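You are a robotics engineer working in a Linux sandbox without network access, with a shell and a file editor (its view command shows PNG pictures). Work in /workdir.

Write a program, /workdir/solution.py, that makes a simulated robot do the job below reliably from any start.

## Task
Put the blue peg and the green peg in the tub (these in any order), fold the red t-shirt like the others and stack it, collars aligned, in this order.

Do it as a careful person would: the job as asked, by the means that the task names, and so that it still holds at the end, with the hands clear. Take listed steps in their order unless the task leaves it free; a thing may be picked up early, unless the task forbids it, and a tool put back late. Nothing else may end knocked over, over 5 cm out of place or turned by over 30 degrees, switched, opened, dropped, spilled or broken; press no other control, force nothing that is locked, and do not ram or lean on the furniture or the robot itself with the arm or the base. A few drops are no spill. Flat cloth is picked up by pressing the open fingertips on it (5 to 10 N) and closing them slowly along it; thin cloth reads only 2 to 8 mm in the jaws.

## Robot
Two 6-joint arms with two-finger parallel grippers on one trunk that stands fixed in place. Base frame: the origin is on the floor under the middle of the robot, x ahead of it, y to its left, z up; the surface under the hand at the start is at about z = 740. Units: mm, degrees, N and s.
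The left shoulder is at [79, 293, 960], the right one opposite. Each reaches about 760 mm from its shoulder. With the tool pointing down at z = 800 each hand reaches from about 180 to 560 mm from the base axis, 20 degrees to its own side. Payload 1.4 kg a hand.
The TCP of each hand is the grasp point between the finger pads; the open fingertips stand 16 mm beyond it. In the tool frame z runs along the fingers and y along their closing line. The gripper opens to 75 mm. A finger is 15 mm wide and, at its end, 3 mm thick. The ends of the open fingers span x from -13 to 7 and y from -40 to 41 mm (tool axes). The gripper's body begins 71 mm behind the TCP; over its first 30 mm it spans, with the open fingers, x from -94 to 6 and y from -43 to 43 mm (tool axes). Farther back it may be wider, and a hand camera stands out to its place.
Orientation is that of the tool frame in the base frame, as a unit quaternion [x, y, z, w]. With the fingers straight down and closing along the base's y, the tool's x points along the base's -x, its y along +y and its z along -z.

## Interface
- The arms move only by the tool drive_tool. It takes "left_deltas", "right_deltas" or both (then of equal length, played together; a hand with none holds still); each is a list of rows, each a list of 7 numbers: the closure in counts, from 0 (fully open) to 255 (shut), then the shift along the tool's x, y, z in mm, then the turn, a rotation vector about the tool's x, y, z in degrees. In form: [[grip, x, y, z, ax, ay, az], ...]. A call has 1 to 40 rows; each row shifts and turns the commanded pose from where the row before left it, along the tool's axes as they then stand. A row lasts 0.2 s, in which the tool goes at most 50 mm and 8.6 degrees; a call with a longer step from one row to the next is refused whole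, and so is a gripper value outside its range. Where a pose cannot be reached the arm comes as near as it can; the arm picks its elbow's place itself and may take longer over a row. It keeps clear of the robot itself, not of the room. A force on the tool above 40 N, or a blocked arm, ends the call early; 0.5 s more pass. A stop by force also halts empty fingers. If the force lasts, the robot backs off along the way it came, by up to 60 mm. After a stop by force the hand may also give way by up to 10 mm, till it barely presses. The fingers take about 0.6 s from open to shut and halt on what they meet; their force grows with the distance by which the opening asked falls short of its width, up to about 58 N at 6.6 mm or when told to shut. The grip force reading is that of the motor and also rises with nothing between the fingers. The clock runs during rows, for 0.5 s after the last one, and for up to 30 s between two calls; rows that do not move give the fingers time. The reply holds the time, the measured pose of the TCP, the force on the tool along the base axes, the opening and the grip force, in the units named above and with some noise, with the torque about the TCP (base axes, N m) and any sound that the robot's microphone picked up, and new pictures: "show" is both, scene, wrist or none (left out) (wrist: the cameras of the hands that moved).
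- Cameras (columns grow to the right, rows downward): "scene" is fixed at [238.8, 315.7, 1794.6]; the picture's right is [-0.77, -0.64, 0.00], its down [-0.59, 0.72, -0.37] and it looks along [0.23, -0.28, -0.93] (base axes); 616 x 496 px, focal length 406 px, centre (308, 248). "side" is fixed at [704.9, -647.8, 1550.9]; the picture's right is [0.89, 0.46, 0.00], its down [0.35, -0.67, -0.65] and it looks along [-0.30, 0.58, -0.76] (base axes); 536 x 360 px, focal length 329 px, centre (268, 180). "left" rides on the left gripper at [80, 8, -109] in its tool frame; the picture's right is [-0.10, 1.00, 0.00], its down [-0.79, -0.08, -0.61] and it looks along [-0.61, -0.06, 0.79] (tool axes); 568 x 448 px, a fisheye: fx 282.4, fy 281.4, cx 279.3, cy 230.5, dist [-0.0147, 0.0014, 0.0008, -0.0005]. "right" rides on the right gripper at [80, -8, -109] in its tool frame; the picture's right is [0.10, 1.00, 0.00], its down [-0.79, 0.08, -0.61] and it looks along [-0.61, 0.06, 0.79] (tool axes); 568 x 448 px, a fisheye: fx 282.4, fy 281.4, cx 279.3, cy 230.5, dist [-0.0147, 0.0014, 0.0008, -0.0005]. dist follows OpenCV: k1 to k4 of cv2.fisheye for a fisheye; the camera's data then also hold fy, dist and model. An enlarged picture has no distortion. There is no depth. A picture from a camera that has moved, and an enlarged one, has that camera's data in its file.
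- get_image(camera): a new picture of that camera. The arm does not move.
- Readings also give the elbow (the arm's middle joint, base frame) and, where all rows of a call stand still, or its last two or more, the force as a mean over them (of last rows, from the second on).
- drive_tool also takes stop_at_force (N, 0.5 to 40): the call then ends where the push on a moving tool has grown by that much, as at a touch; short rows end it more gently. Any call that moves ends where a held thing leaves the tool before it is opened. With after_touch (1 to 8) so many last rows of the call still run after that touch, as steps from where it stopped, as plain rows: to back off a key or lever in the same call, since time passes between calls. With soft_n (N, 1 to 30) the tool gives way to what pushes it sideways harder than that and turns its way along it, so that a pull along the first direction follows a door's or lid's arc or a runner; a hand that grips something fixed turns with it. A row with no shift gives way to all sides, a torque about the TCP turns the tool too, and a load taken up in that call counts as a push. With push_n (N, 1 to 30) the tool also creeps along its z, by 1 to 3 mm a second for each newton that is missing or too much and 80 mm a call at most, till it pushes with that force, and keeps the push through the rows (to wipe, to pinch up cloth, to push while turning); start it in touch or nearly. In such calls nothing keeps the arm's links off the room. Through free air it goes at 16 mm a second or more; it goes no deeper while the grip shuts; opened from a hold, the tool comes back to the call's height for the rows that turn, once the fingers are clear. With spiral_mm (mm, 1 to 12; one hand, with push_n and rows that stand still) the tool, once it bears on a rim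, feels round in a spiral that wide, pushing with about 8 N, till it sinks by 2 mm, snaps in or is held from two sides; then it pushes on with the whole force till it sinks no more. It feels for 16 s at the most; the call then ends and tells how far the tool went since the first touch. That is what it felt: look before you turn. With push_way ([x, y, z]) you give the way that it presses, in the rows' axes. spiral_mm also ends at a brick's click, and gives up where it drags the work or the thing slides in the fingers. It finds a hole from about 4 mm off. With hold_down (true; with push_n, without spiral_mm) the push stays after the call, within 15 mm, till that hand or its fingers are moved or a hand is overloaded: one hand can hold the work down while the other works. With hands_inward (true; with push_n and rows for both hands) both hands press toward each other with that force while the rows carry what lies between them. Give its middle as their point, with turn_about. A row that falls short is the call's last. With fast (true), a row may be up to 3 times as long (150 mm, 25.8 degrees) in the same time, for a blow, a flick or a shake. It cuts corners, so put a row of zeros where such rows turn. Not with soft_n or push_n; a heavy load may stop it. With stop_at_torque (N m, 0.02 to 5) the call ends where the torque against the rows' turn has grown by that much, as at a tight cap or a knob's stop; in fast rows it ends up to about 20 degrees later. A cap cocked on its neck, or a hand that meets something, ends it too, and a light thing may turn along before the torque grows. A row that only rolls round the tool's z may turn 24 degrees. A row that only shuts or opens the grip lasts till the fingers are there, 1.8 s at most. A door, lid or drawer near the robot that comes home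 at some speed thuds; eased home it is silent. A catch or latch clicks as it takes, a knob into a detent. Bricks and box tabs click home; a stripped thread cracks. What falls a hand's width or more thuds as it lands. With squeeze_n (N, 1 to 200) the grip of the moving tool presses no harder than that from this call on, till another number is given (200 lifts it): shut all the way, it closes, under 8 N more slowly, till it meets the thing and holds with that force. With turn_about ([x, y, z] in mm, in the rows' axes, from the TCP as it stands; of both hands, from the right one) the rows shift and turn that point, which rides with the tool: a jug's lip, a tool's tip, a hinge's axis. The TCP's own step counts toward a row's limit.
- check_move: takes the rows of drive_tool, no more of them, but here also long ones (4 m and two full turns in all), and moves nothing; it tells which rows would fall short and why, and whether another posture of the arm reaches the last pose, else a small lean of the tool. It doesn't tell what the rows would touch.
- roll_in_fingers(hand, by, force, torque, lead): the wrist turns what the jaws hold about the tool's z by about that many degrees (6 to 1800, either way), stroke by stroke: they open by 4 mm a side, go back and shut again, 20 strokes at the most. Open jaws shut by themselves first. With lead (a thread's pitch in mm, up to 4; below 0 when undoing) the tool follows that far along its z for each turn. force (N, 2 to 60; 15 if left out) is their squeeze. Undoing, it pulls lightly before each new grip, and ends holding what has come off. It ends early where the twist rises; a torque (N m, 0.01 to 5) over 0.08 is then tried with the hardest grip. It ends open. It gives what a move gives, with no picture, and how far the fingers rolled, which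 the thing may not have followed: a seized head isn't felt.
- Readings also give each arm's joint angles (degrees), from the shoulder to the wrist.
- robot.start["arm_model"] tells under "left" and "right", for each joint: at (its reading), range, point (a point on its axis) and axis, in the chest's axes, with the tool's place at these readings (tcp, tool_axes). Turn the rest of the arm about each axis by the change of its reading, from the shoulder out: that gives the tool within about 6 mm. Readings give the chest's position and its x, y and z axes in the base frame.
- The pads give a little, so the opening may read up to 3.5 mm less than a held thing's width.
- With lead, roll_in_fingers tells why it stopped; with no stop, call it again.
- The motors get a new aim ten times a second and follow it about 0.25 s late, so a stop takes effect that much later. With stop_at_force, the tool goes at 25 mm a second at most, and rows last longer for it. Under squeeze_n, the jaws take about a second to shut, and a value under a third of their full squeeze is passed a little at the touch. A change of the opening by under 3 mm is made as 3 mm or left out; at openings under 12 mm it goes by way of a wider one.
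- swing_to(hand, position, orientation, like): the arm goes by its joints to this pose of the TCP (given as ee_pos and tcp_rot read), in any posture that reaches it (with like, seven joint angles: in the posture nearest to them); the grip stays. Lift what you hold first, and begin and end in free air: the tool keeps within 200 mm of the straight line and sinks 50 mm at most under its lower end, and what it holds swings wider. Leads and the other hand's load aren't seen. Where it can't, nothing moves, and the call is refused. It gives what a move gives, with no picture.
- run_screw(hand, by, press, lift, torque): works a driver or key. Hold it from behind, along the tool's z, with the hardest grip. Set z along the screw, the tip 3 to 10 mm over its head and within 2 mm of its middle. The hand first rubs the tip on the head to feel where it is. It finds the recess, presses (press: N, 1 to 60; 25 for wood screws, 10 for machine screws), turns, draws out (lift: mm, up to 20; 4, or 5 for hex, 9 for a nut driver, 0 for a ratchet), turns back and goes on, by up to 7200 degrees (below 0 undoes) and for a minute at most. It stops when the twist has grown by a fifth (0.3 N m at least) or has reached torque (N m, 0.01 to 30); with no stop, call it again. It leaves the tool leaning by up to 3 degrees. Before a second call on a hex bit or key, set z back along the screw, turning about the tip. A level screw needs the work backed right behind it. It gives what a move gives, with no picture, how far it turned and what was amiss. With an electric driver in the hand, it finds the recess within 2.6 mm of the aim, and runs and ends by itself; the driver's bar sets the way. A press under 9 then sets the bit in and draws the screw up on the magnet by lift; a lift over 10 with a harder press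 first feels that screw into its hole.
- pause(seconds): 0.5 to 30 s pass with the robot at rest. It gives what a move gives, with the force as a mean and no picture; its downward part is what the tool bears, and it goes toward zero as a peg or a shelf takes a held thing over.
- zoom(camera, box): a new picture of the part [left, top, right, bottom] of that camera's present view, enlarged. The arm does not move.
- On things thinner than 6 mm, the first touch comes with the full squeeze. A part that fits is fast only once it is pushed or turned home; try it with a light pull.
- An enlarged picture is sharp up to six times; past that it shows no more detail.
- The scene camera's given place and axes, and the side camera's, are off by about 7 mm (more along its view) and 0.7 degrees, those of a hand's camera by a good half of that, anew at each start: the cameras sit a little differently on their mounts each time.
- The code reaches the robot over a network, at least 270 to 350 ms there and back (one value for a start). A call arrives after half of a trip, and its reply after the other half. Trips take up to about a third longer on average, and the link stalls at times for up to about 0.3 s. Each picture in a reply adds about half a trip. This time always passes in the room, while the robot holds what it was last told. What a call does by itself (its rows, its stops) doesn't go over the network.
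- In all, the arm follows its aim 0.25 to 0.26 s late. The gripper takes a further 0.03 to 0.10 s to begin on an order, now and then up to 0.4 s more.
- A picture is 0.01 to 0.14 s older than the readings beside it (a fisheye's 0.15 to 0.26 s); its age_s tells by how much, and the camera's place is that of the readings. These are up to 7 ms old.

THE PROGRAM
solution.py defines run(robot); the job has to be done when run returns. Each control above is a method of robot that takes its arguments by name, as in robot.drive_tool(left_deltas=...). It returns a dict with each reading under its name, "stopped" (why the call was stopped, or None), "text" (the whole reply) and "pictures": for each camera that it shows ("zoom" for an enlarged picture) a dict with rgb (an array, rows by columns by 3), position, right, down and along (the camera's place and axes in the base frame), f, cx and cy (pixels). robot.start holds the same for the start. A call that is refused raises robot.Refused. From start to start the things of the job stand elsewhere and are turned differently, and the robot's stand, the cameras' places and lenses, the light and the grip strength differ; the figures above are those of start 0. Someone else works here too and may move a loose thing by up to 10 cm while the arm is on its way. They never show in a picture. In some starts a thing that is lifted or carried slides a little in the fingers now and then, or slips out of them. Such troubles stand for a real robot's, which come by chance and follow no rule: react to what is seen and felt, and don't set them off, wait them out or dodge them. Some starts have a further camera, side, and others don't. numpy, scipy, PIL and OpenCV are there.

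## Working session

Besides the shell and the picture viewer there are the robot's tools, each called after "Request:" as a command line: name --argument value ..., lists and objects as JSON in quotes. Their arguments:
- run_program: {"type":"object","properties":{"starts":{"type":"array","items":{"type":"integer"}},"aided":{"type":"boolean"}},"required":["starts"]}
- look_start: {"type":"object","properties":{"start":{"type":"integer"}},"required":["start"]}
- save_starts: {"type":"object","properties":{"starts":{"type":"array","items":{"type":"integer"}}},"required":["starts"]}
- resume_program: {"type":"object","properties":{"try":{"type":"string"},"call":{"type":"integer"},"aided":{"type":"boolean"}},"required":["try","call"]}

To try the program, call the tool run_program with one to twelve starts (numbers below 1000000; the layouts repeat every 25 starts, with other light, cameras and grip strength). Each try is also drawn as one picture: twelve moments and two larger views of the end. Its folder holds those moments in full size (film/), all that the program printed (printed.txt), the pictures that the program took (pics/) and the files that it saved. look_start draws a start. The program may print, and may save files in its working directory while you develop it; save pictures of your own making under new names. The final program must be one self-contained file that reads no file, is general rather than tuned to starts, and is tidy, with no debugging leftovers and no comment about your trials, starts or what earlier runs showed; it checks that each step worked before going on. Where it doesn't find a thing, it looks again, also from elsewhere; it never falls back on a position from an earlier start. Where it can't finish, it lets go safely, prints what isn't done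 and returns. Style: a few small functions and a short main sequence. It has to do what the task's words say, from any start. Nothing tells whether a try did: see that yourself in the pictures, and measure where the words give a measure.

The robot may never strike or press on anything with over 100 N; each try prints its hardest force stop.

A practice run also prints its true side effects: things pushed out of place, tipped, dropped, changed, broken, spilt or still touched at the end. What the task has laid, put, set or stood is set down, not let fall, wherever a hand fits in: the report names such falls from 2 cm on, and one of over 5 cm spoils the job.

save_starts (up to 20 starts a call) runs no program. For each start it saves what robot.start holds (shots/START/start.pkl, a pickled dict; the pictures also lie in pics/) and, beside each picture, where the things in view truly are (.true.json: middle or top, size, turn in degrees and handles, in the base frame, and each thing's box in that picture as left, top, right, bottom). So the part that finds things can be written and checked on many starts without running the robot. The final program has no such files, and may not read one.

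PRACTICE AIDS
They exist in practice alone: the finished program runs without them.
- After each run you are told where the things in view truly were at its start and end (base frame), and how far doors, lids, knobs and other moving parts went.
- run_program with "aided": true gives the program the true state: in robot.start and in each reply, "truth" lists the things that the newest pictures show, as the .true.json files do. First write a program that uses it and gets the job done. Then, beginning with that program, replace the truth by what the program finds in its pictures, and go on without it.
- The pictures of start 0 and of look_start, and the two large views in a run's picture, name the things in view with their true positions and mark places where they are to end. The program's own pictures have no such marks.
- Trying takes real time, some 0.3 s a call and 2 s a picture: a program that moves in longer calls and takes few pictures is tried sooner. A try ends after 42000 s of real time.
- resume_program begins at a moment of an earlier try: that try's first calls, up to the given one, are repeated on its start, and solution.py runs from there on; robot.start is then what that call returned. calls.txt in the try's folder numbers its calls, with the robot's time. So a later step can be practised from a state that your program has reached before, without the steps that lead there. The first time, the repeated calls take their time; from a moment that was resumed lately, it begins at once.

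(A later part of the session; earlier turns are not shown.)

```bash
cd /workdir/dev; cat cloth.py
```

```text
# ---------------------------------------------------------------- folding

COLLAR_X = 203.0
BITE, PINCH_GAP = 42.0, 62.0


class Shirt:
    """The red t-shirt: its measures when flat, and its frame and outline as last seen."""

    def __init__(self, rig):
        self.outline = red_outline(rig, MIDDLE, 400, CLOTH)
        self.frame, flat = flat_shirt(self.outline)
        u, v = flat[:, 0], np.abs(flat[:, 1])
        self.length = np.median(u[(u > 0.9 * u.max()) & (v < 120)])
        self.half = np.median(v[(u > 0.6 * self.length) & (u < 0.9 * self.length)])
        sleeve = np.c_[u, v][v > self.half + 15]
        self.cuff = sleeve[sleeve[:, 1].argmax()], sleeve[(sleeve @ [1, 0.3]).argmax()]
        say('SHIRT',self.frame.origin,round(self.frame.yaw,1),round(self.length),round(self.half),*self.cuff)

    def half_outline(self, side):
        """The outline in the shirt's frame, with v counted toward this side."""
        return self.frame.local(self.outline) * [1, side]

    def look(self, rig, marks):
        """See the shirt anew, knowing it by those parts of its outline that have kept their shape."""
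        self.outline = red_outline(rig, self.frame.world(self.length / 2, 0), 340, CLOTH + 2)
        self.frame = follow(self.frame, marks, self.outline)
        say('LOOK',self.frame.origin,round(self.frame.yaw,1),*[np.array([int(np.max(self.half_outline(s)[abs(self.half_outline(s)[:,0]-u)<4,1],initial=0)) for u in (35,100,160,220,280,340,400,425)]) for s in (1,-1)])


def red_outline(rig, centre, radius, height):
    rig.park()
    picture = rig.look(centre, radius)
    say_picture(rig,picture,centre,radius,height)
    return on_plane(picture, red_contour(picture), height)


def check_unmoved(picture, outline):
    seen = on_plane(picture, edge_pixels(picture), CLOTH + 2)
    seen = seen[np.linalg.norm(seen - picture["position"][:2], axis=1) < 280]
    say('unmoved',len(seen),len(seen) and round(np.median(cKDTree(outline).query(seen)[0]),1))
    if len(seen) > 100 and np.median(cKDTree(outline).query(seen)[0]) > 25:
        raise Trouble("the red t-shirt is not where it was seen")


def slide_into_reach(rig):
    """Draw the flat shirt along under the fingertips till both its ends can be worked on."""
    for _ in range(2):
        shirt = Shirt(rig)
        pull = COLLAR_X - shirt.frame.origin[0]
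        if -15 < pull < 10:
            return shirt
        u, stage = 80 if pull < 0 else shirt.length - 50, {}
        for arm in rig.arms.values():
            place = shirt.frame.world(u, 115 * SIDE[arm.name])
            frame = arm.least_lean([at(place, TABLE + 60), at(place + [pull, 0], TABLE + 30)], 0)
            stage[arm] = jaws_at(place, np.zeros(2), frame, 50.0, CLOTH)
            rig.approach(arm, place)
        rig.together(raised(stage, 55))
        errors = rig.touch_down(stage)
        rig.move({arm: [dict(tip=key["tip"] + [pull, 0, errors[arm]], press=P['spress'], step=7), dict(rows=1),
                        dict(tip=key["tip"] + [pull, 0, 30], press=0.0, step=15)] for arm, key in stage.items()})
        rig.retreat(*stage)
    return Shirt(rig)


def jaws_at(inner, outward, frame, gap, floor, **more):
    """One fingertip on the floor at inner, the other one outward of it."""
    return dict(tip=at(inner + outward * gap / 2, floor + 7 * abs(frame[2, 0])), frame=frame, gap=gap, **more)


def raised(stage, height):
    return {arm: dict(key, tip=key["tip"] + height * UP) for arm, key in stage.items()}


def pinch_edges(rig, shirt, edges, gap=PINCH_GAP):
    """Gather edges (arm: place, outward direction, tool axes) against the inner fingers. Gives the depth."""
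    def stage(gap, **more):
        return {arm: jaws_at(edge - bite * outward, outward, frame, gap, floors[arm], **more)
                for arm, (edge, outward, frame) in edges.items()}

    for arm, (edge, _, _) in edges.items():
        rig.approach(arm, edge)
    for more in (0, 7, 13):
        bite, floors = BITE + more, dict.fromkeys(edges, TABLE + 2)
        pictures = rig.together(raised(stage(gap + more), 55), dict.fromkeys(edges, {}), show="wrist")["pictures"]
        for arm in edges:
            check_unmoved(mounted(pictures[arm.name], arm, arm.reading, arm.q), shirt.outline)
        floors = {arm: TABLE + 2 + error for arm, error in rig.touch_down(stage(gap + more)).items()}
        rig.together(*[stage((gap + more) * share, press=2.0) for share in np.linspace(7 / 8, 0, 8)],
                     stage(SHUT, rows=2), stage(SHUT, press=0.0))
        if all(arm.width > 1.2 for arm in edges):
            return bite
        say('MISSED')
        rig.move({arm: [dict(gap=30.0, rows=2), dict(tip=arm.goal["tip"] + 30 * UP)] for arm in edges})
    raise Trouble("the cloth would not be pinched")


def turn_over(rig, arm, end, frame, rise, wipe):
    """Carry a pinched edge along an arc, let it go and stroke it flat."""
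    start, keys = arm.goal, []
    for share in np.linspace(0.1, 1, 10):
        tip = start["tip"] + (end - start["tip"]) * (1 - np.cos(np.pi * share)) / 2 + UP * rise * np.sin(np.pi * share)
        keys.append(dict(tip=tip, frame=start["frame"] @ spin(turn_between(start["frame"], frame) * share), step=25))
    rig.move({arm: keys})
    let_go(rig, {arm: wipe})


def let_go(rig, wipes):
    routes = {}
    for arm, wipe in wipes.items():
        end = arm.goal["tip"] + wipe
        back = unit(arm.base - end[:2])
        routes[arm] = [dict(gap=26.0, rows=2), dict(rows=2), dict(tip=end, step=12),
                       dict(tip=end + at(10 * back, 25), step=15), dict(tip=end + at(30 * back, 55))]
    rig.move(routes)
    rig.retreat(*wipes)


def nearer_arm(rig, *places):
    return min(rig.arms.values(), key=lambda arm: max(np.linalg.norm(place - arm.base) for place in places))


def fold_hem(rig, shirt, side, crease):
    """Turn the lower part of one side in."""
    outline = shirt.half_outline(side)
    outline = outline[outline[:, 0] > 0.55 * shirt.length]
    corner = outline[(outline @ [0.6, 1.0]).argmax()]

    def edge_point(distance):
        ring = outline[np.abs(np.linalg.norm(outline - corner, axis=1) - distance) < 4]
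        return ring[(ring @ [-1, 0.3]).argmax()]

    yaw = shirt.frame.yaw + side * np.clip(0.6 * bearing(edge_point(15) - edge_point(65)), -5, 20)
    edge, outward = shirt.frame.world(*edge_point(P['back']) * [1, side]), along(yaw + 90 * side)
    end = at(shirt.frame.world(shirt.length - P['back'], (2 * crease - shirt.half + BITE - P['more']) * side), CLOTH + 12)
    wipe = at(P['wipe'] * along(shirt.frame.yaw - side * P['wdir']), P['wrise'])
    arm = nearer_arm(rig, edge, (end + wipe)[:2])
    first = arm.least_lean([at(edge - BITE * outward, CLOTH), at(edge, CLOTH + 50)], yaw)
    last = arm.least_lean([end + wipe, end + 40 * UP], shirt.frame.yaw - 10 * side,
                          least=int(np.degrees(np.arccos(-first[2, 2]))))
    say('hem',arm.name,first[:,2],last[:,2])
    pinch_edges(rig, shirt, {arm: (edge, outward, first)})
    turn_over(rig, arm, end, last, P['rise'], wipe)


def fold_sleeve(rig, shirt, side, crease):
    """Lay a sleeve over onto the back, which turns the upper part of that side in."""
    arm, outline = rig.left if side > 0 else rig.right, shirt.half_outline(side)
    upper, lower = shirt.cuff
    middle, turn = (upper + lower) / 2, bearing(lower - upper)
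    edge = shirt.frame.world(*(middle + outline[outline[:, 1].argmax()] - upper) * [1, side])
    before, after = shirt.frame.yaw + side * turn, shirt.frame.yaw - side * turn
    bite = pinch_edges(rig, shirt, {arm: (edge, along(before + 90 * side), attitude(before))})
    u, v = middle - bite * along(turn + 90)
    end = at(shirt.frame.world(u, (2 * crease - v + P['short']) * side), CLOTH + 14)
    turn_over(rig, arm, end, arm.least_lean([end + 40 * UP], after), 0.85 * (v - crease),
              at(35 * along(after - 90 * side), 4))


def fold_side(rig, shirt, side, crease):
    """Fold one side in along the line v = crease."""
    marks = shirt.frame.local(shirt.outline)[shirt.half_outline(side)[:, 1] < 55][::2]
    for _ in range(6):
        u, v = shirt.half_outline(side).T
        try:
            if v[u > 0.8 * shirt.length].max() > crease + 30:
                fold_hem(rig, shirt, side, crease)
            elif v.max() > crease + 70:
                fold_sleeve(rig, shirt, side, crease)
            else:
                return
        except Trouble as trouble:
            let_go_safely(rig, trouble)
        shirt.look(rig, marks)
    raise Trouble("a side of the red t-shirt is not folded in")


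def fold_collar(rig, shirt):
    """Lift the strip by its shoulders and lay its upper half over the lower one."""
    frame, grips = shirt.frame, {}
    for arm in rig.arms.values():
        u, v = shirt.half_outline(SIDE[arm.name]).T
        across = v[(u > 35) & (u < 60)].max() - P['margin']
        grips[arm] = u[np.abs(v - across) < 4].min(), across
        rig.approach(arm, frame.world(100, 230 * SIDE[arm.name]))
    shoulders = np.mean([u for u, _ in grips.values()])
    say('shoulders',np.array(list(grips.values())).ravel())

    def axes(arm, pitch, roll=0.0):
        return attitude(frame.yaw - 90 * SIDE[arm.name], pitch, roll * SIDE[arm.name])

    def stage(u, height, pitch, roll=0.0):
        return {arm: dict(tip=at(frame.world(u + edge - shoulders, (v + P['spread']) * SIDE[arm.name]), TABLE + height),
                          frame=axes(arm, pitch, roll), step=25) for arm, (edge, v) in grips.items()}

    rig.together(stage(60, 100, 24))
    held = shoulders + pinch_edges(rig, shirt, {arm: (frame.world(u, v * SIDE[arm.name]), -frame.axes[0], axes(arm, 24))
                                                for arm, (u, v) in grips.items()}, gap=BITE + 14)
    rig.together(stage(held, 60, 24), stage(held - 10, P['h'], 30))
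    picture = rig.look(frame.world(280, 0), 220)
    u, v = frame.local(on_plane(picture, red_contour(picture), CLOTH)).T
    crease, radius = u[np.abs(v) < 50].max() - shirt.length / 2, shirt.length / 2 - held + P['over']
    say('crease',crease)
    rig.together(*[stage(crease + radius * np.sin(angle), 30 + (radius - 22) * np.cos(angle), 30 - 4 * angle, P['croll'] * angle / 1.57)
                   for angle in np.linspace(0.2, np.pi / 2, 7)])
    let_go(rig, dict.fromkeys(grips, np.zeros(3)))
    return frame.world(crease + shirt.length / 4, 0)


# ---------------------------------------------------------------- stacking

PILE_TOP = TABLE + 42
CAMERA_FROM_TIP, CAMERA_LEAST_X = np.array([80.0, 0.0, -125.0]), 196.0
SCOOP_TILT, SCOOP_GAP = 66, 50.0


def squared(outline, yaw):
    """Middle frame and size of a roughly rectangular outline, headed near yaw."""
    hull = cv2.approxPolyDP(cv2.convexHull(outline.astype(np.float32)), 2, True)[:, 0]
    edges = (np.roll(hull, 1, 0) - hull) @ [1, 1j]
    turn = np.degrees(np.angle(np.sum(np.abs(edges) ** 2 * np.exp(4j * np.angle(edges))))) / 4
    return boxed(outline, yaw + wrap(turn - yaw, 90))


def yellow_outline(picture, centre=np.array([330.0, 0.0]), radius=650):
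    rgb, places = top_view(picture, centre, radius, PILE_TOP - 8, 2.0)
    strength = yellowness(dict(rgb=rgb)) * (rgb.max(2) > 45) * (np.abs(places[..., 0] - 350) < 230)
    level = (cv2.blur(strength, (45, 45)).max() + np.median(strength[strength > 0])) / 2
    found = contours(cv2.morphologyEx((strength > level).astype(np.uint8), cv2.MORPH_OPEN, np.ones((3, 3))))
    if found and area(found[0]) * 4 > 10000:
        return places[tuple(found[0].astype(int).T[::-1])]
    return None


def view_from_above(rig, place):
    arm, tip = rig.right, at(place, 990)
    rig.approach(arm, place)
    frame = arm.least_lean([tip], -90, bearing(place - arm.base))
    picture = rig.peek(arm, dict(tip=tip, frame=frame, gap=OPEN))
    rig.park(arm)
    return picture


def find_pile(rig):
    """Frame at the middle of the top folded shirt, headed toward its collar, and its size."""
    place = centroid(rig.find(yellow_outline, "the pile"))
    outline = yellow_outline(view_from_above(rig, place), place, 260)
    if outline is None:
        raise Trouble("the pile is not where it was seen")
    pile, size = boxed(outline, mirror_axis(outline).yaw)
    if pile.local(centroid(outline))[0] > 2:
        pile = Frame(pile.origin, wrap(pile.yaw + 180))
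    say('PILE hand',pile.origin,round(pile.yaw,1),size,pile.local(centroid(outline)))
    seen = yellow_outline(rig.look(pile.origin, 220), pile.origin, 200)
    if seen is not None:
        pile = Frame(follow(pile, pile.local(outline), seen).origin, pile.yaw)
    say('PILE',pile.origin)
    return pile, size + 8


def side_hold(arm, packet, u, v, splay, floor, tilt, gap=SHUT, back=0.0, **more):
    """Fingers pointing in from the packet's side, the lower one at (u, v) on the floor, or back from there."""
    outward, angle, spread = packet.yaw + 90 * SIDE[arm.name] + splay, np.radians(tilt), max(gap, 10) / 2
    place = packet.world(u, v * SIDE[arm.name]) + along(outward) * (back - spread * np.cos(angle))
    return dict(tip=at(place, floor + (3 + spread) * np.sin(angle)), gap=gap,
                frame=leaning(wrap(outward + 90, 180), outward + 180, tilt), **more)


def plan_landing(rig, pile, v):
    """The most even hold, and the place nearest to the pile's middle, at which the left hand can lay the packet."""
    def cost(choice):
        return np.sum(((np.array(choice) - [P['d'], 4, 0, 0]) / [7, 7, 16, 25]) ** 2)

    for u, ahead, aside, splay in sorted(product(range(P['d'] - 15, 25, 5), range(-6, 40, 5), range(0, 90, 8),
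                                                 range(-30, 50, 10)), key=cost):
        target = Frame(pile.world(ahead, aside), pile.yaw)
        low, high = (side_hold(rig.left, target, u, v, splay, PILE_TOP + height, P['ltilt']) for height in (8, 45))
        if (low["tip"] + low["frame"] @ CAMERA_FROM_TIP)[0] > CAMERA_LEAST_X and within_reach(rig.left, high, low):
            say('PLAN',u,ahead,aside,splay)
            return target, u, splay
    raise Trouble("the left hand cannot reach the pile")


def within_reach(arm, *keys):
    return all(arm.reaches(key["tip"], key["frame"], elbow=24) for key in keys)


def scoop_up(rig, hold):
    """Slide the lower fingers under the packet's sides and shut the jaws."""
    def stage(height, back, gap=SCOOP_GAP, **more):
        return {arm: hold(arm, floors[arm] + height, SCOOP_TILT, gap=gap, back=back, **more) for arm in floors}

    floors, outside = dict.fromkeys(rig.arms.values(), TABLE), P['depth'] + 24
    for arm, key in stage(0, outside + 120).items():
        rig.approach(arm, key["tip"][:2] + [50, 0])
    rig.together(stage(90, outside))
    floors = {arm: TABLE + error for arm, error in rig.touch_down(stage(0, outside)).items()}
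    rig.together(stage(10, outside, press=0.0), stage(1, outside - 4, step=4), stage(1, 0, step=7), stage(1, 0))
    rig.together(stage(1, 0, SHUT, rows=6), stage(1, 0, SHUT, rows=3), squeeze_n=25)
    check_packet_held(rig)


def check_packet_held(rig):
    if min(arm.width for arm in rig.arms.values()) < 2:
        raise Trouble("the folded t-shirt is not in both hands")


def lay_off(rig, arm, hold):
    """Open a side hold, and draw the fingers out sideways."""
    opened = hold(gap=26.0, rows=3)
    rig.move({arm: [hold(step=6), opened, dict(rows=2),
                    dict(tip=opened["tip"] + [0, 52 * SIDE[arm.name], 10], step=10)]}, squeeze_n=200, show='wrist')


def stack(rig, packet, size, pile):
    """Carry the packet in both hands, sagging a little so that it keeps stiff, and lay it on the pile."""
    left, right, v = rig.left, rig.right, size[1] / 2 - P['depth']
    target, u, splay = plan_landing(rig, pile, v)
    goal = Frame(pile.world(pile.local(target.origin)[0], 0), pile.yaw)
    steep = next(tilt for tilt in range(48, -30, -3) if within_reach(
        right, side_hold(right, goal, u, v + 52, 0, PILE_TOP + 20, tilt),
        side_hold(right, goal, u + P['ahead'], v - 2 * P['sag'], 0, PILE_TOP + P['H'], tilt)))
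    first_splay = np.clip(splay, -10, 25)

    def stage(frame, floor, sag, share=1.0, **more):
        return {left: side_hold(left, frame, u, v, first_splay + (splay - first_splay) * share, floor,
                                SCOOP_TILT + (P['ltilt'] - SCOOP_TILT) * share, **more),
                right: side_hold(right, frame, u, v - 2 * sag, 0, floor, 55 + (steep - 55) * share, **more)}

    high = PILE_TOP + P['H']
    overs = (Frame(target.world(ahead, aside), target.yaw)
             for aside, ahead in product(range(0, 150, 10), range(P['ahead'], -1, -10)))
    over = next((frame for frame in overs if within_reach(left, stage(frame, high, 0)[left])), target)
    say('steep',steep,'over',target.local(over.origin))
    scoop_up(rig, lambda arm, *more, **named: side_hold(arm, packet, u, v, first_splay * (arm is left), *more, **named))
    way = [stage(Frame(packet.world(0, -P['sag']), packet.yaw), TABLE + 100, P['sag'], 0, step=12)]
    for share in (0.25, 0.5, 0.75, 1):
        frame = Frame(packet.origin + (over.origin - packet.origin) * share, packet.yaw + (over.yaw - packet.yaw) * share)
        way.append(stage(frame, high, P['sag'], share, step=25))
    rig.together(*way, show='wrist')
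    check_packet_held(rig)
    rig.together(stage(target, PILE_TOP + 45, P['sag'], step=10), stage(target, PILE_TOP + 22, P['sag'] / 3, step=6), show='wrist')
    errors = {arm: arm.shortfall()[2] for arm in (left, right)}
    rig.together({arm: stage(target, PILE_TOP + 8 + errors[arm], -P['stretch'], step=6)[arm] for arm in errors})
    for arm, frame in ((left, target), (right, goal)):
        lay_off(rig, arm, lambda **more: stage(frame, PILE_TOP + 8 + errors[arm], -P['stretch'], **more)[arm])
    rig.retreat(left, right)


def check_stacked(rig, pile, size):
    picture = view_from_above(rig, pile.origin)
    outline = on_plane(picture, red_contour(picture), PILE_TOP + 12)
    say_picture(rig,picture,pile.origin,200,PILE_TOP+12)
    local = pile.local(outline)
    say('RESULT',local.min(0)+size/2,local.max(0)-size/2,round(squared(outline,pile.yaw)[0].yaw-pile.yaw,1))
    if np.abs(np.r_[local.min(0) + size / 2, local.max(0) - size / 2]).max() > 25:
        raise Trouble("the red t-shirt does not lie square on the pile")


def fold_and_stack(rig):
    _, size = find_pile(rig)
    shirt = slide_into_reach(rig)
    first = -1 if shirt.frame.world(shirt.length, 0)[1] > 0 else 1
    for side in (first, -first):
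        fold_side(rig, shirt, side, size[1] / 2)
    place = fold_collar(rig, shirt)
    pile, _ = find_pile(rig)
    outline = red_outline(rig, place, 240, TABLE + 14)
    packet, packet_size = squared(outline, shirt.frame.yaw)
    say('PACKET',packet.origin,round(packet.yaw,1),packet_size,'fill',round(area(outline)/packet_size.prod(),2)); dump(rig,'packet')
    stack(rig, packet, packet_size, pile)
    check_stacked(rig, pile, size)
```

```bash
cd /workdir/runs; ls -d 017*; cut -c1-230 017_start0/log.txt | head -150
```

```text
017_start0
017_start12
017_start26
017_start30
017_start34
017_start4
017_start52
017_start56
017_start61
017_start78
017_start8
017_start82
[    0] {}
[   21]    8.6 calibrate l goal [418.8 261.6 850. ] off [ 1.4 -1.6  0.3] rot [ 0.3 -0.1  0.1] F [0.3 0.2 1.7] w 75.0 
[   26]   11.2 calibrate l goal [567.3 159.5 810. ] off [-2.  -1.9 -0.8] rot [ 0.2 -0.1 -0.3] F [-10.1   4.   -1.4] w 75.0 
[   31]   13.6 calibrate l goal [446.   61.2 810. ] off [ 0.2 -2.8 -1.7] rot [ 0.1 -0.   0.1] F [ 7.6 -4.3 -0.7] w 75.0 
[   36]   16.2 calibrate l goal [ 343.6 -107.4  810. ] off [-1.5 -4.6  1.1] rot [-0.  -0.1  0.2] F [-5.7  7.7 -0.5] w 75.0 
[   42]   19.0 calibrate l goal [286.5 103.4 830. ] off [ 1.6 -1.6 -1.5] rot [0.  0.4 0. ] F [ 2.9 -4.4 -0.9] w 75.0 
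[   48]   21.7 calibrate l goal [337.9 202.7 880. ] off [-1.9 -0.4 -0.5] rot [0.2 0.  0.2] F [ 0.5  0.  -1.9] w 75.0 
[   60]   28.0 calibrate r goal [ 412.3 -198.4  850. ] off [-0.2  2.6 -1.4] rot [-0.2  0.2  0.3] F [-1.5 -0.3  0.9] w 75.0 
[   65]   30.7 calibrate r goal [ 563.7 -100.5  810. ] off [-5.3 -1.3 -1.5] rot [0.4 0.7 0.4] F [-9.4 -4.8  0.2] w 75.0 
[   70]   33.1 calibrate r goal [445.1   1.2 810. ] off [-1.7 -5.4 -3.6] rot [ 0.4  0.7 -0.4] F [-7.1 -4.1 -0.5] w 75.0 
[   76]   36.0 calibrate r goal [347.5 172.6 810. ] off [-2.4  1.1 -3.5] rot [-0.1  0.2 -0.6] F [-2.2 -3.2 -0.1] w 75.0 
[   82]   38.8 calibrate r goal [284.6 -36.6 830. ] off [-0.1 -0.3 -2.8] rot [ 0.2 -0.  -0.3] F [ 2.4  4.6 -0.1] w 75.0 
[   87]   41.6 calibrate r goal [ 333.2 -137.3  880. ] off [-3.9  1.1  0.5] rot [-0.2  0.4 -0.2] F [ 0.2  0.4 -1.4] w 75.0 
[   95] fit 0.7866971072156728
[  104] tub 0.6805027
[  116]   54.1 take_peg l goal [421.2 394.5 825. ] off [ 0.5 -0.3 -1. ] rot [ 0.2 -0.4 -0.4] F [0.2 1.  2.2] w 49.9 
[  116] peg blue [420.1 395.1] -41 was [421.2 394.5] 140
[  121]   56.4 touch_down l goal [420.1 395.1 742. ] off [-3.9  0.7 11.6] rot [-0.2  0.8  0.3] F [-1.3 -0.6 12.9] w 49.8 
[  128]   61.3 take_peg l goal [422.1 394.7 752. ] off [ 0.  -0.9  6.7] rot [-0.4 -0.3  0.3] F [-1.3  0.4 -0.9] w 0.0 
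[  131]   62.9 take_peg l goal [420.1 395.1 820. ] off [ 1.1 -0.3 -2. ] rot [-0.3 -0.3  0.2] F [ 1.2 -0.6 -3.2] w 0.0 
[  131] TROUBLE the peg is not in the jaws
[  134]   64.8 let_go_safely l goal [420.1 395.1 820. ] off [-0.6  0.  -0.1] rot [0.1 0.  0.1] F [ 1.7  0.1 -2.8] w 34.1 
[  136]   65.9 let_go_safely l goal [420.1 395.1 885. ] off [8.8 0.9 1.6] rot [-1.5 -1.3  0.1] F [ 1.1 -0.3 -1.6] w 34.1 
[  143] tub 0.6811028
[  153]   75.3 take_peg l goal [484.4 395.8 825. ] off [ 2.8 -1.3  2.6] rot [-0.1 -0.7 -0.3] F [-7.1 -0.4  0.1] w 50.1 
[  153] peg blue [485.4 396.5] -37 was [484.4 395.8] 144
[  157]   77.7 touch_down l goal [485.4 396.5 742. ] off [-1.4 -0.6 -1.4] rot [ 0.3  0.1 -0.1] F [ 0.  -0.3  7.6] w 49.9 
[  165]   82.2 take_peg l goal [486.1 396.7 740.6] off [0.5 1.4 0.7] rot [-0.4  0.   0.4] F [-0.9 -0.6  4.5] w 16.6 
[  170]   84.0 take_peg l goal [485.4 396.5 820. ] off [ 2.3  0.7 -5. ] rot [-0.3  0.   0.3] F [ 0.4 -0.1 -2.3] w 16.6 
[  178]   87.6 pass_across l goal [400.   0. 820.] off [ 0.9 -1.2  1.8] rot [-0.5 -0.9 -0.1] F [-5.6  5.6  0.7] w 16.6 
[  183]   89.9 set_down l goal [400.   0. 764.] off [-1.9 -1.2  1.3] rot [ 0.2 -0.   0.4] F [1.1 1.  1.2] w 16.6 
[  209]   92.5 set_down l goal [401.9   1.2 748.7] off [-1.8 -2.  -1. ] rot [ 0.1 -0.2  0.3] F [-1.4  1.3  1. ] w 33.6 
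[  235]   94.5 set_down l goal [400.   0. 820.] off [ 0.1 -0.4 -3.6] rot [0.1 0.  0.3] F [ 0.6 -0.3 -2.5] w 33.6 
[  237]   95.7 retreat l goal [400.   0. 885.] off [ 6.9 -7.3 -0.5] rot [-1.5 -1.6  0.3] F [-2.   2.2 -1.8] w 33.6 
[  246] tub 0.6808323
[  259]  106.2 take_peg r goal [408.    4.8 825. ] off [ 5.3  2.9 -0.3] rot [ 1.1 -0.9  0.3] F [-6.4 -6.8 -1. ] w 49.9 
[  259] peg blue [405.7  12.9] 92 was [408.    4.8] 91
[  278]  108.6 touch_down r goal [405.7  12.9 742. ] off [0.9 1.1 0. ] rot [ 0.3 -0.3 -0.4] F [1.  0.3 9.2] w 49.9 
[  418]  112.8 take_peg r goal [405.2  12.3 746. ] off [-1.3 -1.1 -1. ] rot [-0.2  0.3  0.2] F [3.2 1.6 0.8] w 20.2 
[  440]  114.5 take_peg r goal [405.7  12.9 820. ] off [0.4 0.4 0.4] rot [ 0.2 -0.   0.1] F [-0.1 -1.4 -2.4] w 20.2 
[  440]  114.5 put_in_tub r goal [405.7  12.9 820. ] off [0.4 0.4 0.4] rot [ 0.2 -0.   0.1] F [-0.1 -1.4 -2.4] w 20.2 
[  440] TROUBLE the right hand cannot reach [ 478. -135.  827.]
[  456]  120.1 let_go_safely r goal [405.7  12.9 750. ] off [ 3.3 -0.8  2.6] rot [ 0.4 -0.1 -0. ] F [ 0.8 -0.2  2.1] w 20.2 
[  467]  122.1 let_go_safely r goal [405.7  12.9 750. ] off [2.5 0.  1.2] rot [ 0.4 -0.2 -0.1] F [0.6 1.1 2.1] w 33.8 
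[  469]  123.5 let_go_safely r goal [405.7  12.9 770. ] off [-0.7 -3.7 -0.6] rot [-0.3  0.6 -0. ] F [ 2.1  1.8 -2. ] w 33.8 
[  471]  124.5 let_go_safely r goal [405.7  12.9 790. ] off [-1.6 -3.5 -3.2] rot [-0.1  0.4 -0.1] F [ 0.4  0.  -2.6] w 33.8 
[  473]  125.6 let_go_safely r goal [405.7  12.9 810. ] off [-0.5 -1.8 -1.9] rot [-0.1  0.3 -0. ] F [-0.8 -1.1 -2.6] w 33.8 
[  474]  126.6 let_go_safely r goal [405.7  12.9 830. ] off [-0.4 -1.6 -3.5] rot [-0.1  0.2  0.2] F [ 0.2 -0.2 -2.4] w 33.8 
[  477]  127.8 let_go_safely r goal [405.7  12.9 885. ] off [7.1 5.4 4. ] rot [ 2.  -1.9  0.2] F [-6.8 -6.9 -2.1] w 33.8 
[  485] tub 0.681943
[  501]  138.4 take_peg r goal [409.5   4.3 825. ] off [ 4.9  2.8 -0.1] rot [ 0.9 -0.9  0.1] F [-6.5 -8.  -0.9] w 49.8 
[  501] peg blue [407.1  12.8] 94 was [409.5   4.3] 94
[  528]  140.8 touch_down r goal [407.1  12.8 742. ] off [-0.5 -0.3 -0.4] rot [-0.1 -0.3  0.2] F [ 2.9  1.6 10.7] w 49.6 
[  935]  149.2 take_peg r goal [407.4  12.9 745.6] off [-1.  -2.  -0.6] rot [-0.4  0.3  0.2] F [-3.3 -5.5  0.6] w 19.2 
[  999]  150.8 take_peg r goal [407.1  12.8 820. ] off [-0.9 -1.  -4.5] rot [-0.1  0.1  0.1] F [ 0.1 -0.2 -2. ] w 19.2 
[  999]  150.8 put_in_tub r goal [407.1  12.8 820. ] off [-0.9 -1.  -4.5] rot [-0.1  0.1  0.1] F [ 0.1 -0.2 -2. ] w 19.2 
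[  999] TROUBLE the right hand cannot reach [ 479. -135.  827.]
[ 1032]  156.4 let_go_safely r goal [407.1  12.8 750. ] off [ 1.3 -0.2  0.4] rot [ 0.2 -0.2 -0.3] F [1.  1.1 3. ] w 19.2 
[ 1069]  158.2 let_go_safely r goal [407.1  12.8 750. ] off [-0.2 -1.6  0.2] rot [-0.1  0.1 -0.1] F [-3.3 -4.2  1.3] w 33.9 
[ 1081]  159.2 let_go_safely r goal [407.1  12.8 770. ] off [-0.7 -2.4 -3.9] rot [-0.4  0.5  0.1] F [-0.5 -0.3 -2.9] w 33.9 
[ 1084]  160.2 let_go_safely r goal [407.1  12.8 790. ] off [-0.2 -3.  -3.8] rot [-0.4  0.5  0.2] F [-0.8 -0.2 -2.3] w 33.9 
[ 1086]  161.3 let_go_safely r goal [407.1  12.8 810. ] off [ 1.2 -1.6 -3.9] rot [-0.1  0.3  0.2] F [-0.1  0.  -2.8] w 33.9 
[ 1088]  162.3 let_go_safely r goal [407.1  12.8 830. ] off [-0.4 -2.8 -5.4] rot [-0.2  0.2  0.2] F [ 0.7  0.5 -2.3] w 33.9 
[ 1091]  163.5 let_go_safely r goal [407.1  12.8 885. ] off [8.  7.1 0.9] rot [ 2.  -1.7  0.1] F [-6.8 -6.5 -2.6] w 33.9 
[ 1103] tub 0.6816293
[ 1121]  174.7 take_peg r goal [409.3   6.1 825. ] off [ 2.9 -0.1  0.5] rot [ 0.6 -0.7  0. ] F [-6.5 -7.4 -1.1] w 50.9 
[ 1121] peg blue [406.6  14.8] 93 was [409.3   6.1] 93
[ 1199]  177.6 touch_down r goal [406.6  14.8 742. ] off [ 0.7 -0.2  0. ] rot [ 0.2 -0.3  0.6] F [-1.3  0.1  8.2] w 48.6 
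[ 1321]  182.0 take_peg r goal [406.3  14.8 746. ] off [ 0.8 -2.   1. ] rot [-0.1  0.3 -0.2] F [-3.5 -4.  -0.3] w 19.4 
[ 1337]  183.7 take_peg r goal [406.6  14.8 820. ] off [-0.7 -2.7 -3.7] rot [ 0.2 -0.   0.3] F [-0.3 -0.4 -2.7] w 19.4 
[ 1338]  183.7 put_in_tub r goal [406.6  14.8 820. ] off [-0.7 -2.7 -3.7] rot [ 0.2 -0.   0.3] F [-0.3 -0.4 -2.7] w 19.4 
[ 1338] TROUBLE the right hand cannot reach [ 478. -134.  827.]
[ 1361]  189.4 let_go_safely r goal [406.6  14.8 750. ] off [ 3.5 -0.4 -0.2] rot [ 0.4 -0.1 -0.2] F [0.8 0.2 1.1] w 19.4 
[ 1379]  191.2 let_go_safely r goal [406.6  14.8 750. ] off [3.6 0.4 0.4] rot [ 0.5 -0.3  0.1] F [-0.3 -0.2  1.2] w 34.2 
[ 1386]  192.5 let_go_safely r goal [406.6  14.8 770. ] off [ 3.7  1.5 -2.4] rot [0.2 0.1 0.5] F [ 0.2 -0.8 -2. ] w 34.2 
[ 1389]  193.5 let_go_safely r goal [406.6  14.8 790. ] off [ 1.4 -0.4 -0.2] rot [ 0.2 -0.   0.5] F [-0.4 -0.7 -1.9] w 34.2 
[ 1391]  194.5 let_go_safely r goal [406.6  14.8 810. ] off [-0.1 -1.  -3.8] rot [-0.1  0.3  0.1] F [-0.9 -1.  -2.9] w 34.2 
[ 1393]  195.6 let_go_safely r goal [406.6  14.8 830. ] off [ 3.3  1.1 -0.8] rot [ 0.5 -0.3 -0.1] F [-1.  -0.8 -2.4] w 34.2 
[ 1396]  196.8 let_go_safely r goal [391.8   1.3 885. ] off [3.  0.6 4.8] rot [ 0.8 -0.8 -0. ] F [6.8 6.6 2.1] w 34.2 
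[ 1406] tub 0.6805568
[ 1424]  207.1 take_peg r goal [411.1   9.  825. ] off [-0.4 -1.6 -0.9] rot [-0.6 -0.1  0.1] F [-2.9 -3.9  0.9] w 50.2 
[ 1424] peg blue [409.1  16.2] 92 was [411.1   9. ] 91
[ 1451]  209.5 touch_down r goal [409.1  16.2 742. ] off [ 0.9 -0.6  0.1] rot [ 0.3 -0.3  0.4] F [-0.7 -0.8  9.4] w 50.2 
[ 1556]  213.7 take_peg r goal [408.7  16.5 746.1] off [3.5 0.8 4.4] rot [0.1 0.1 0.3] F [-0.8 -1.5  0.5] w 19.4 
[ 1576]  215.4 take_peg r goal [409.1  16.2 820. ] off [-0.6 -2.7 -2.7] rot [-0.1  0.3  0.3] F [-0.6 -1.6 -2.2] w 19.4 
[ 1577]  215.4 put_in_tub r goal [409.1  16.2 820. ] off [-0.6 -2.7 -2.7] rot [-0.1  0.3  0.3] F [-0.6 -1.6 -2.2] w 19.4 
[ 1577] TROUBLE the right hand cannot reach [ 480. -133.  827.]
[ 1609]  221.0 let_go_safely r goal [409.1  16.2 750. ] off [2.6 0.2 1.4] rot [ 0.4 -0.2 -0.3] F [0.4 0.5 3.2] w 19.2 
[ 1664]  222.8 let_go_safely r goal [409.1  16.2 750. ] off [ 2.2 -1.1  0.3] rot [ 0.2 -0.1  0.2] F [-1.2 -1.7  1.7] w 33.9 
[ 1680]  224.1 let_go_safely r goal [409.1  16.2 770. ] off [-2.  -4.1 -3.2] rot [-0.5  0.6  0.3] F [-0.3 -1.3 -2.3] w 33.9 
[ 1683]  225.1 let_go_safely r goal [409.1  16.2 790. ] off [-0.4 -2.5 -2.9] rot [-0.3  0.4  0.3] F [-0.5  0.2 -2.2] w 33.9 
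[ 1687]  226.1 let_go_safely r goal [409.1  16.2 810. ] off [ 1.1 -0.9 -0.9] rot [0.1 0.1 0.3] F [-0.2 -0.2 -2.6] w 33.9 
[ 1690]  227.1 let_go_safely r goal [409.1  16.2 830. ] off [3.4 1.3 1.9] rot [ 0.6 -0.4  0.2] F [ 0.3 -1.5 -2.1] w 33.9 
[ 1694]  228.3 let_go_safely r goal [394.3   2.8 885. ] off [3.1 0.4 6.3] rot [ 0.9 -0.8  0.2] F [5.  6.1 1.8] w 33.9 
[ 1707] tub 0.68089217
[ 1727]  239.2 take_peg r goal [412.6   7.7 825. ] off [ 0.6 -3.4  0.1] rot [-0.3  0.3 -0.1] F [-4.  -4.6 -0.7] w 50.9 
[ 1727] peg blue [410.3  15.4] 89 was [412.6   7.7] 88
[ 1866]  242.2 touch_down r goal [410.3  15.4 742. ] off [ 1.7 -0.6 -0.6] rot [ 0.  -0.1 -0. ] F [1.6 0.4 8.2] w 47.8 
[ 2232]  246.5 take_peg r goal [409.5  15.7 745.4] off [-0.7 -1.9 -0.1] rot [-0.2  0.5 -0.1] F [3.9 2.  0.9] w 23.8 
[ 2330]  248.2 take_peg r goal [410.3  15.4 820. ] off [-1.5 -1.5 -1.8] rot [-0.1  0.4 -0.1] F [ 0.2  0.3 -3.2] w 23.8 
[ 2331]  248.2 put_in_tub r goal [410.3  15.4 820. ] off [-1.5 -1.5 -1.8] rot [-0.1  0.4 -0.1] F [ 0.2  0.3 -3.2] w 23.8 
[ 2331] TROUBLE the right hand cannot reach [ 481. -133.  827.]
[ 2384]  253.8 let_go_safely r goal [410.3  15.4 750. ] off [ 2.4 -1.2  3.5] rot [ 0.5 -0.2  0.1] F [0.6 0.5 2.5] w 23.8 
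[ 2498]  255.8 let_go_safely r goal [410.3  15.4 750. ] off [ 0.2 -2.3  3.1] rot [ 0.   0.3 -0.1] F [-7.1 -6.9  0.6] w 34.6 
[ 2544]  256.8 let_go_safely r goal [410.3  15.4 770. ] off [-2.5 -5.  -6.6] rot [-0.7  1.  -0.1] F [ 0.1 -0.3 -3.2] w 34.6 
[ 2561]  257.9 let_go_safely r goal [410.3  15.4 790. ] off [ 0.  -2.5 -2.9] rot [-0.   0.3 -0.1] F [ 2.   1.1 -2.4] w 34.6 
[ 2564]  258.9 let_go_safely r goal [410.3  15.4 810. ] off [-1.2 -3.2 -5.1] rot [-0.1  0.3 -0.1] F [-0.3 -0.6 -2.5] w 34.6 
[ 2566]  259.9 let_go_safely r goal [410.3  15.4 830. ] off [2.4 1.6 0.9] rot [ 0.7 -0.6 -0.1] F [-0.6 -1.2 -2. ] w 34.6 
[ 2570]  261.2 let_go_safely r goal [395.5   2.  885. ] off [2.7 1.3 7.5] rot [ 1.  -0.9 -0.1] F [5.4 5.8 2.5] w 34.6 
[ 2577] PEGFAIL the blue peg is not in the tub
[ 2595]  269.4 view_from_above r goal [ 322.  -406.7  990. ] off [-1.   2.7  0.2] rot [0.  0.3 0. ] F [ 0.8  0.6 -2.7] w 75.0 
[ 2599] PILE hand [ 325.1 -401.6] 4.0 [217.8 180.4] [-1.3 -0.6]
[ 2601] PILE [ 322.4 -406.2]
[ 2603] SHIRT [223.6  13.5] -0.4 430 163 [103.1 255.9] [194.4 202.1]
[ 2623]  279.6 slide_into_reach l goal [304.4 127.9 799. ] off [-1.7 -2.6 -0.2] rot [0.4 0.3 0.1] F [-1.1 -0.2  2.1] w 50.6 
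[ 2623]  279.6 slide_into_reach r goal [ 302.8 -102.1  799. ] off [-3.1  3.5  0.4] rot [-0.7  0.1  0.1] F [-0.1 -0.4  1.9] w 49.9 
[ 2733]  282.1 touch_down l goal [304.4 127.9 744. ] off [-2.3 -0.5 -0.6] rot [-0.2  0.3  0. ] F [0.3 1.2 7.3] w 49.4 
[ 2733]  282.1 touch_down r goal [ 302.8 -102.1  744. ] off [-2.5  1.1 -0.8] rot [-0.1 -0.1 -0.6] F [0.5 0.8 8.1] w 49.9 
[ 2867]  284.4 slide_into_reach l goal [283.8 127.9 774. ] off [ 4.6  0.1 -1.6] rot [-0.1 -0.8 -0.5] F [ 1.2  1.  -2.6] w 49.8 
[ 2867]  284.4 slide_into_reach r goal [ 282.2 -102.1  774. ] off [ 3.  -1.3 -0.1] rot [ 0.4 -0.3  0.6] F [-0.3 -0.5 -3.5] w 49.9 
[ 2871]  285.8 retreat l goal [283.8 127.9 885. ] off [ 6.9 -2.1 -1.4] rot [ 1.  -1.7 -0.4] F [-0.2  0.2 -2.3] w 49.8 
[ 2871]  285.8 retreat r goal [ 282.2 -102.1  885. ] off [ 7.1  3.2 -0. ] rot [-0.9 -1.6  0. ] F [-1.1  0.4 -2. ] w 49.9 
[ 2884] SHIRT [216.8  13. ] -0.2 437 163 [105.8 256.2] [196.7 201.4]
[ 2884] hem right [ 0.3 -0.  -1. ] [ 0.4  0.1 -0.9]
[ 2899]  295.8 pinch_edges r goal [ 573.2 -139.2  798.9] off [ 8.9 -2.7 -2.1] rot [-0.5 -0.9  0.8] F [-8.3 -3.1 -0.1] w 63.0 
[ 2899] unmoved 387 3.7
[ 2942]  298.0 touch_down r goal [ 573.2 -139.2  743.9] off [ 1.9 -1.6  0.3] rot [-0.1 -0.   0.7] F [ 5.3 -0.1  9.4] w 62.9 
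[ 3117]  301.0 pinch_edges r goal [ 573.3 -108.2  744.2] off [ 0.4 -5.3  2.8] rot [0.8 0.1 0.5] F [-10.5  -5.4   0.9] w 2.9 
[ 3306]  303.9 turn_over r goal [578.4 -61.  756. ] off [-5.3 -1.2 -1.7] rot [-0.   1.4  0.3] F [ 9.1  5.  -0.1] w 2.9 
[ 3462]  307.1 let_go r goal [552.2 -30.4 821. ] off [3.8 1.1 7.9] rot [-0.5 -1.1  0.4] F [9.4 4.9 1.3] w 25.8 
[ 3470]  308.3 retreat r goal [552.2 -30.4 885. ] off [10.6  4.7 12.5] rot [-1.1 -3.3  0.9] F [-6.4 -4.3 -1.7] w 25.8 
[ 3478] LOOK [217.   13.7] -0.6 [139 253 227 164 164 162 162 161] [121 205 236 179 113  91  83  80]
[ 3489]  315.0 pinch_edges r goal [ 400.8 -196.5  797. ] off [ 3.6 -2.5 -1.2] rot [ 0.3 -0.2  0.1] F [1.1 1.  1.7] w 61.9 
[ 3489] unmoved 499 2.0
[ 3515]  317.2 touch_down r goal [ 400.8 -196.5  742. ] off [ 2.9 -2.4  0.4] rot [ 0.1 -0.1  0.1] F [ 3.1 -0.9  9.8] w 61.8 
[ 3632]  320.2 pinch_edges r goal [ 385.1 -169.8  742.4] off [ 4.2 -1.1  1.6] rot [ 0.3 -0.6  0.5] F [4.9 0.6 1.1] w 2.2 
[ 3893]  325.1 turn_over r goal [346.5   1.7 758. ] off [ 1.9 -0.6  2.3] rot [-0.   0.1 -0.8] F [ 0.  -0.7  1.9] w 2.2 
[ 3992]  328.1 let_go r goal [344.5   9.4 817. ] off [2.8 0.1 2. ] rot [0.1 0.1 0.3] F [ 5.1  4.2 -0.6] w 25.9 
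[ 3998]  329.3 retreat r goal [344.5   9.4 885. ] off [6.5 3.3 5.8] rot [-2.  -0.5  0.3] F [-1.   0.4 -1.2] w 25.9 
[ 4007] LOOK [218.7  11. ] -0.1 [140 254 226 165 164 162 161 160] [106  97  96  93  91  88  82  79]
[ 4007] hem left [ 0.3 -0.  -1. ] [ 0.4 -0.1 -0.9]
[ 4019]  337.4 pinch_edges l goal [582.  161.1 798.9] off [11.8  1.   3.4] rot [ 0.7 -2.3 -0.7] F [-11.1   2.4   0.4] w 62.7 
[ 4019] unmoved 367 2.4
[ 4043]  339.6 touch_down l goal [582.  161.1 743.9] off [-1.8  1.9  0.9] rot [ 0.   0.3 -0.3] F [-6.5  2.8  8.8] w 62.6 
[ 4137]  342.6 pinch_edges l goal [581.5 130.1 744.8] off [3.4 4.3 2.6] rot [-0.5 -0.1 -0.2] F [ 8.6 -1.4  5.8] w 2.6 
[ 4229]  345.4 turn_over l goal [580.6  83.4 756. ] off [-5.3  1.  -3.2] rot [-0.2  1.7 -0.6] F [ 2.3 -0.8  2.3] w 2.6 
[ 4339]  348.9 let_go l goal [553.7  51.9 821. ] off [ 0.5 -2.1  2.5] rot [ 0.1 -0.4 -0.3] F [ 9.1 -4.1  0.2] w 25.6 
[ 4356]  350.2 retreat l goal [553.7  51.9 885. ] off [ 5.  -3.2  2. ] rot [ 0.4 -1.4 -0.3] F [-7.9  3.7 -2.6] w 25.6 
[ 4363] LOOK [225.4  17.6] -1.1 [115 215 233 184 117  89  76  69] [102  99  97  94  91  88  81  78]
[ 4373]  356.8 pinch_edges l goal [402.8 226.4 797. ] off [-3.3  2.6  0.2] rot [ 0.   0.5 -0.4] F [-1.   0.6  1.2] w 62.2 
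```

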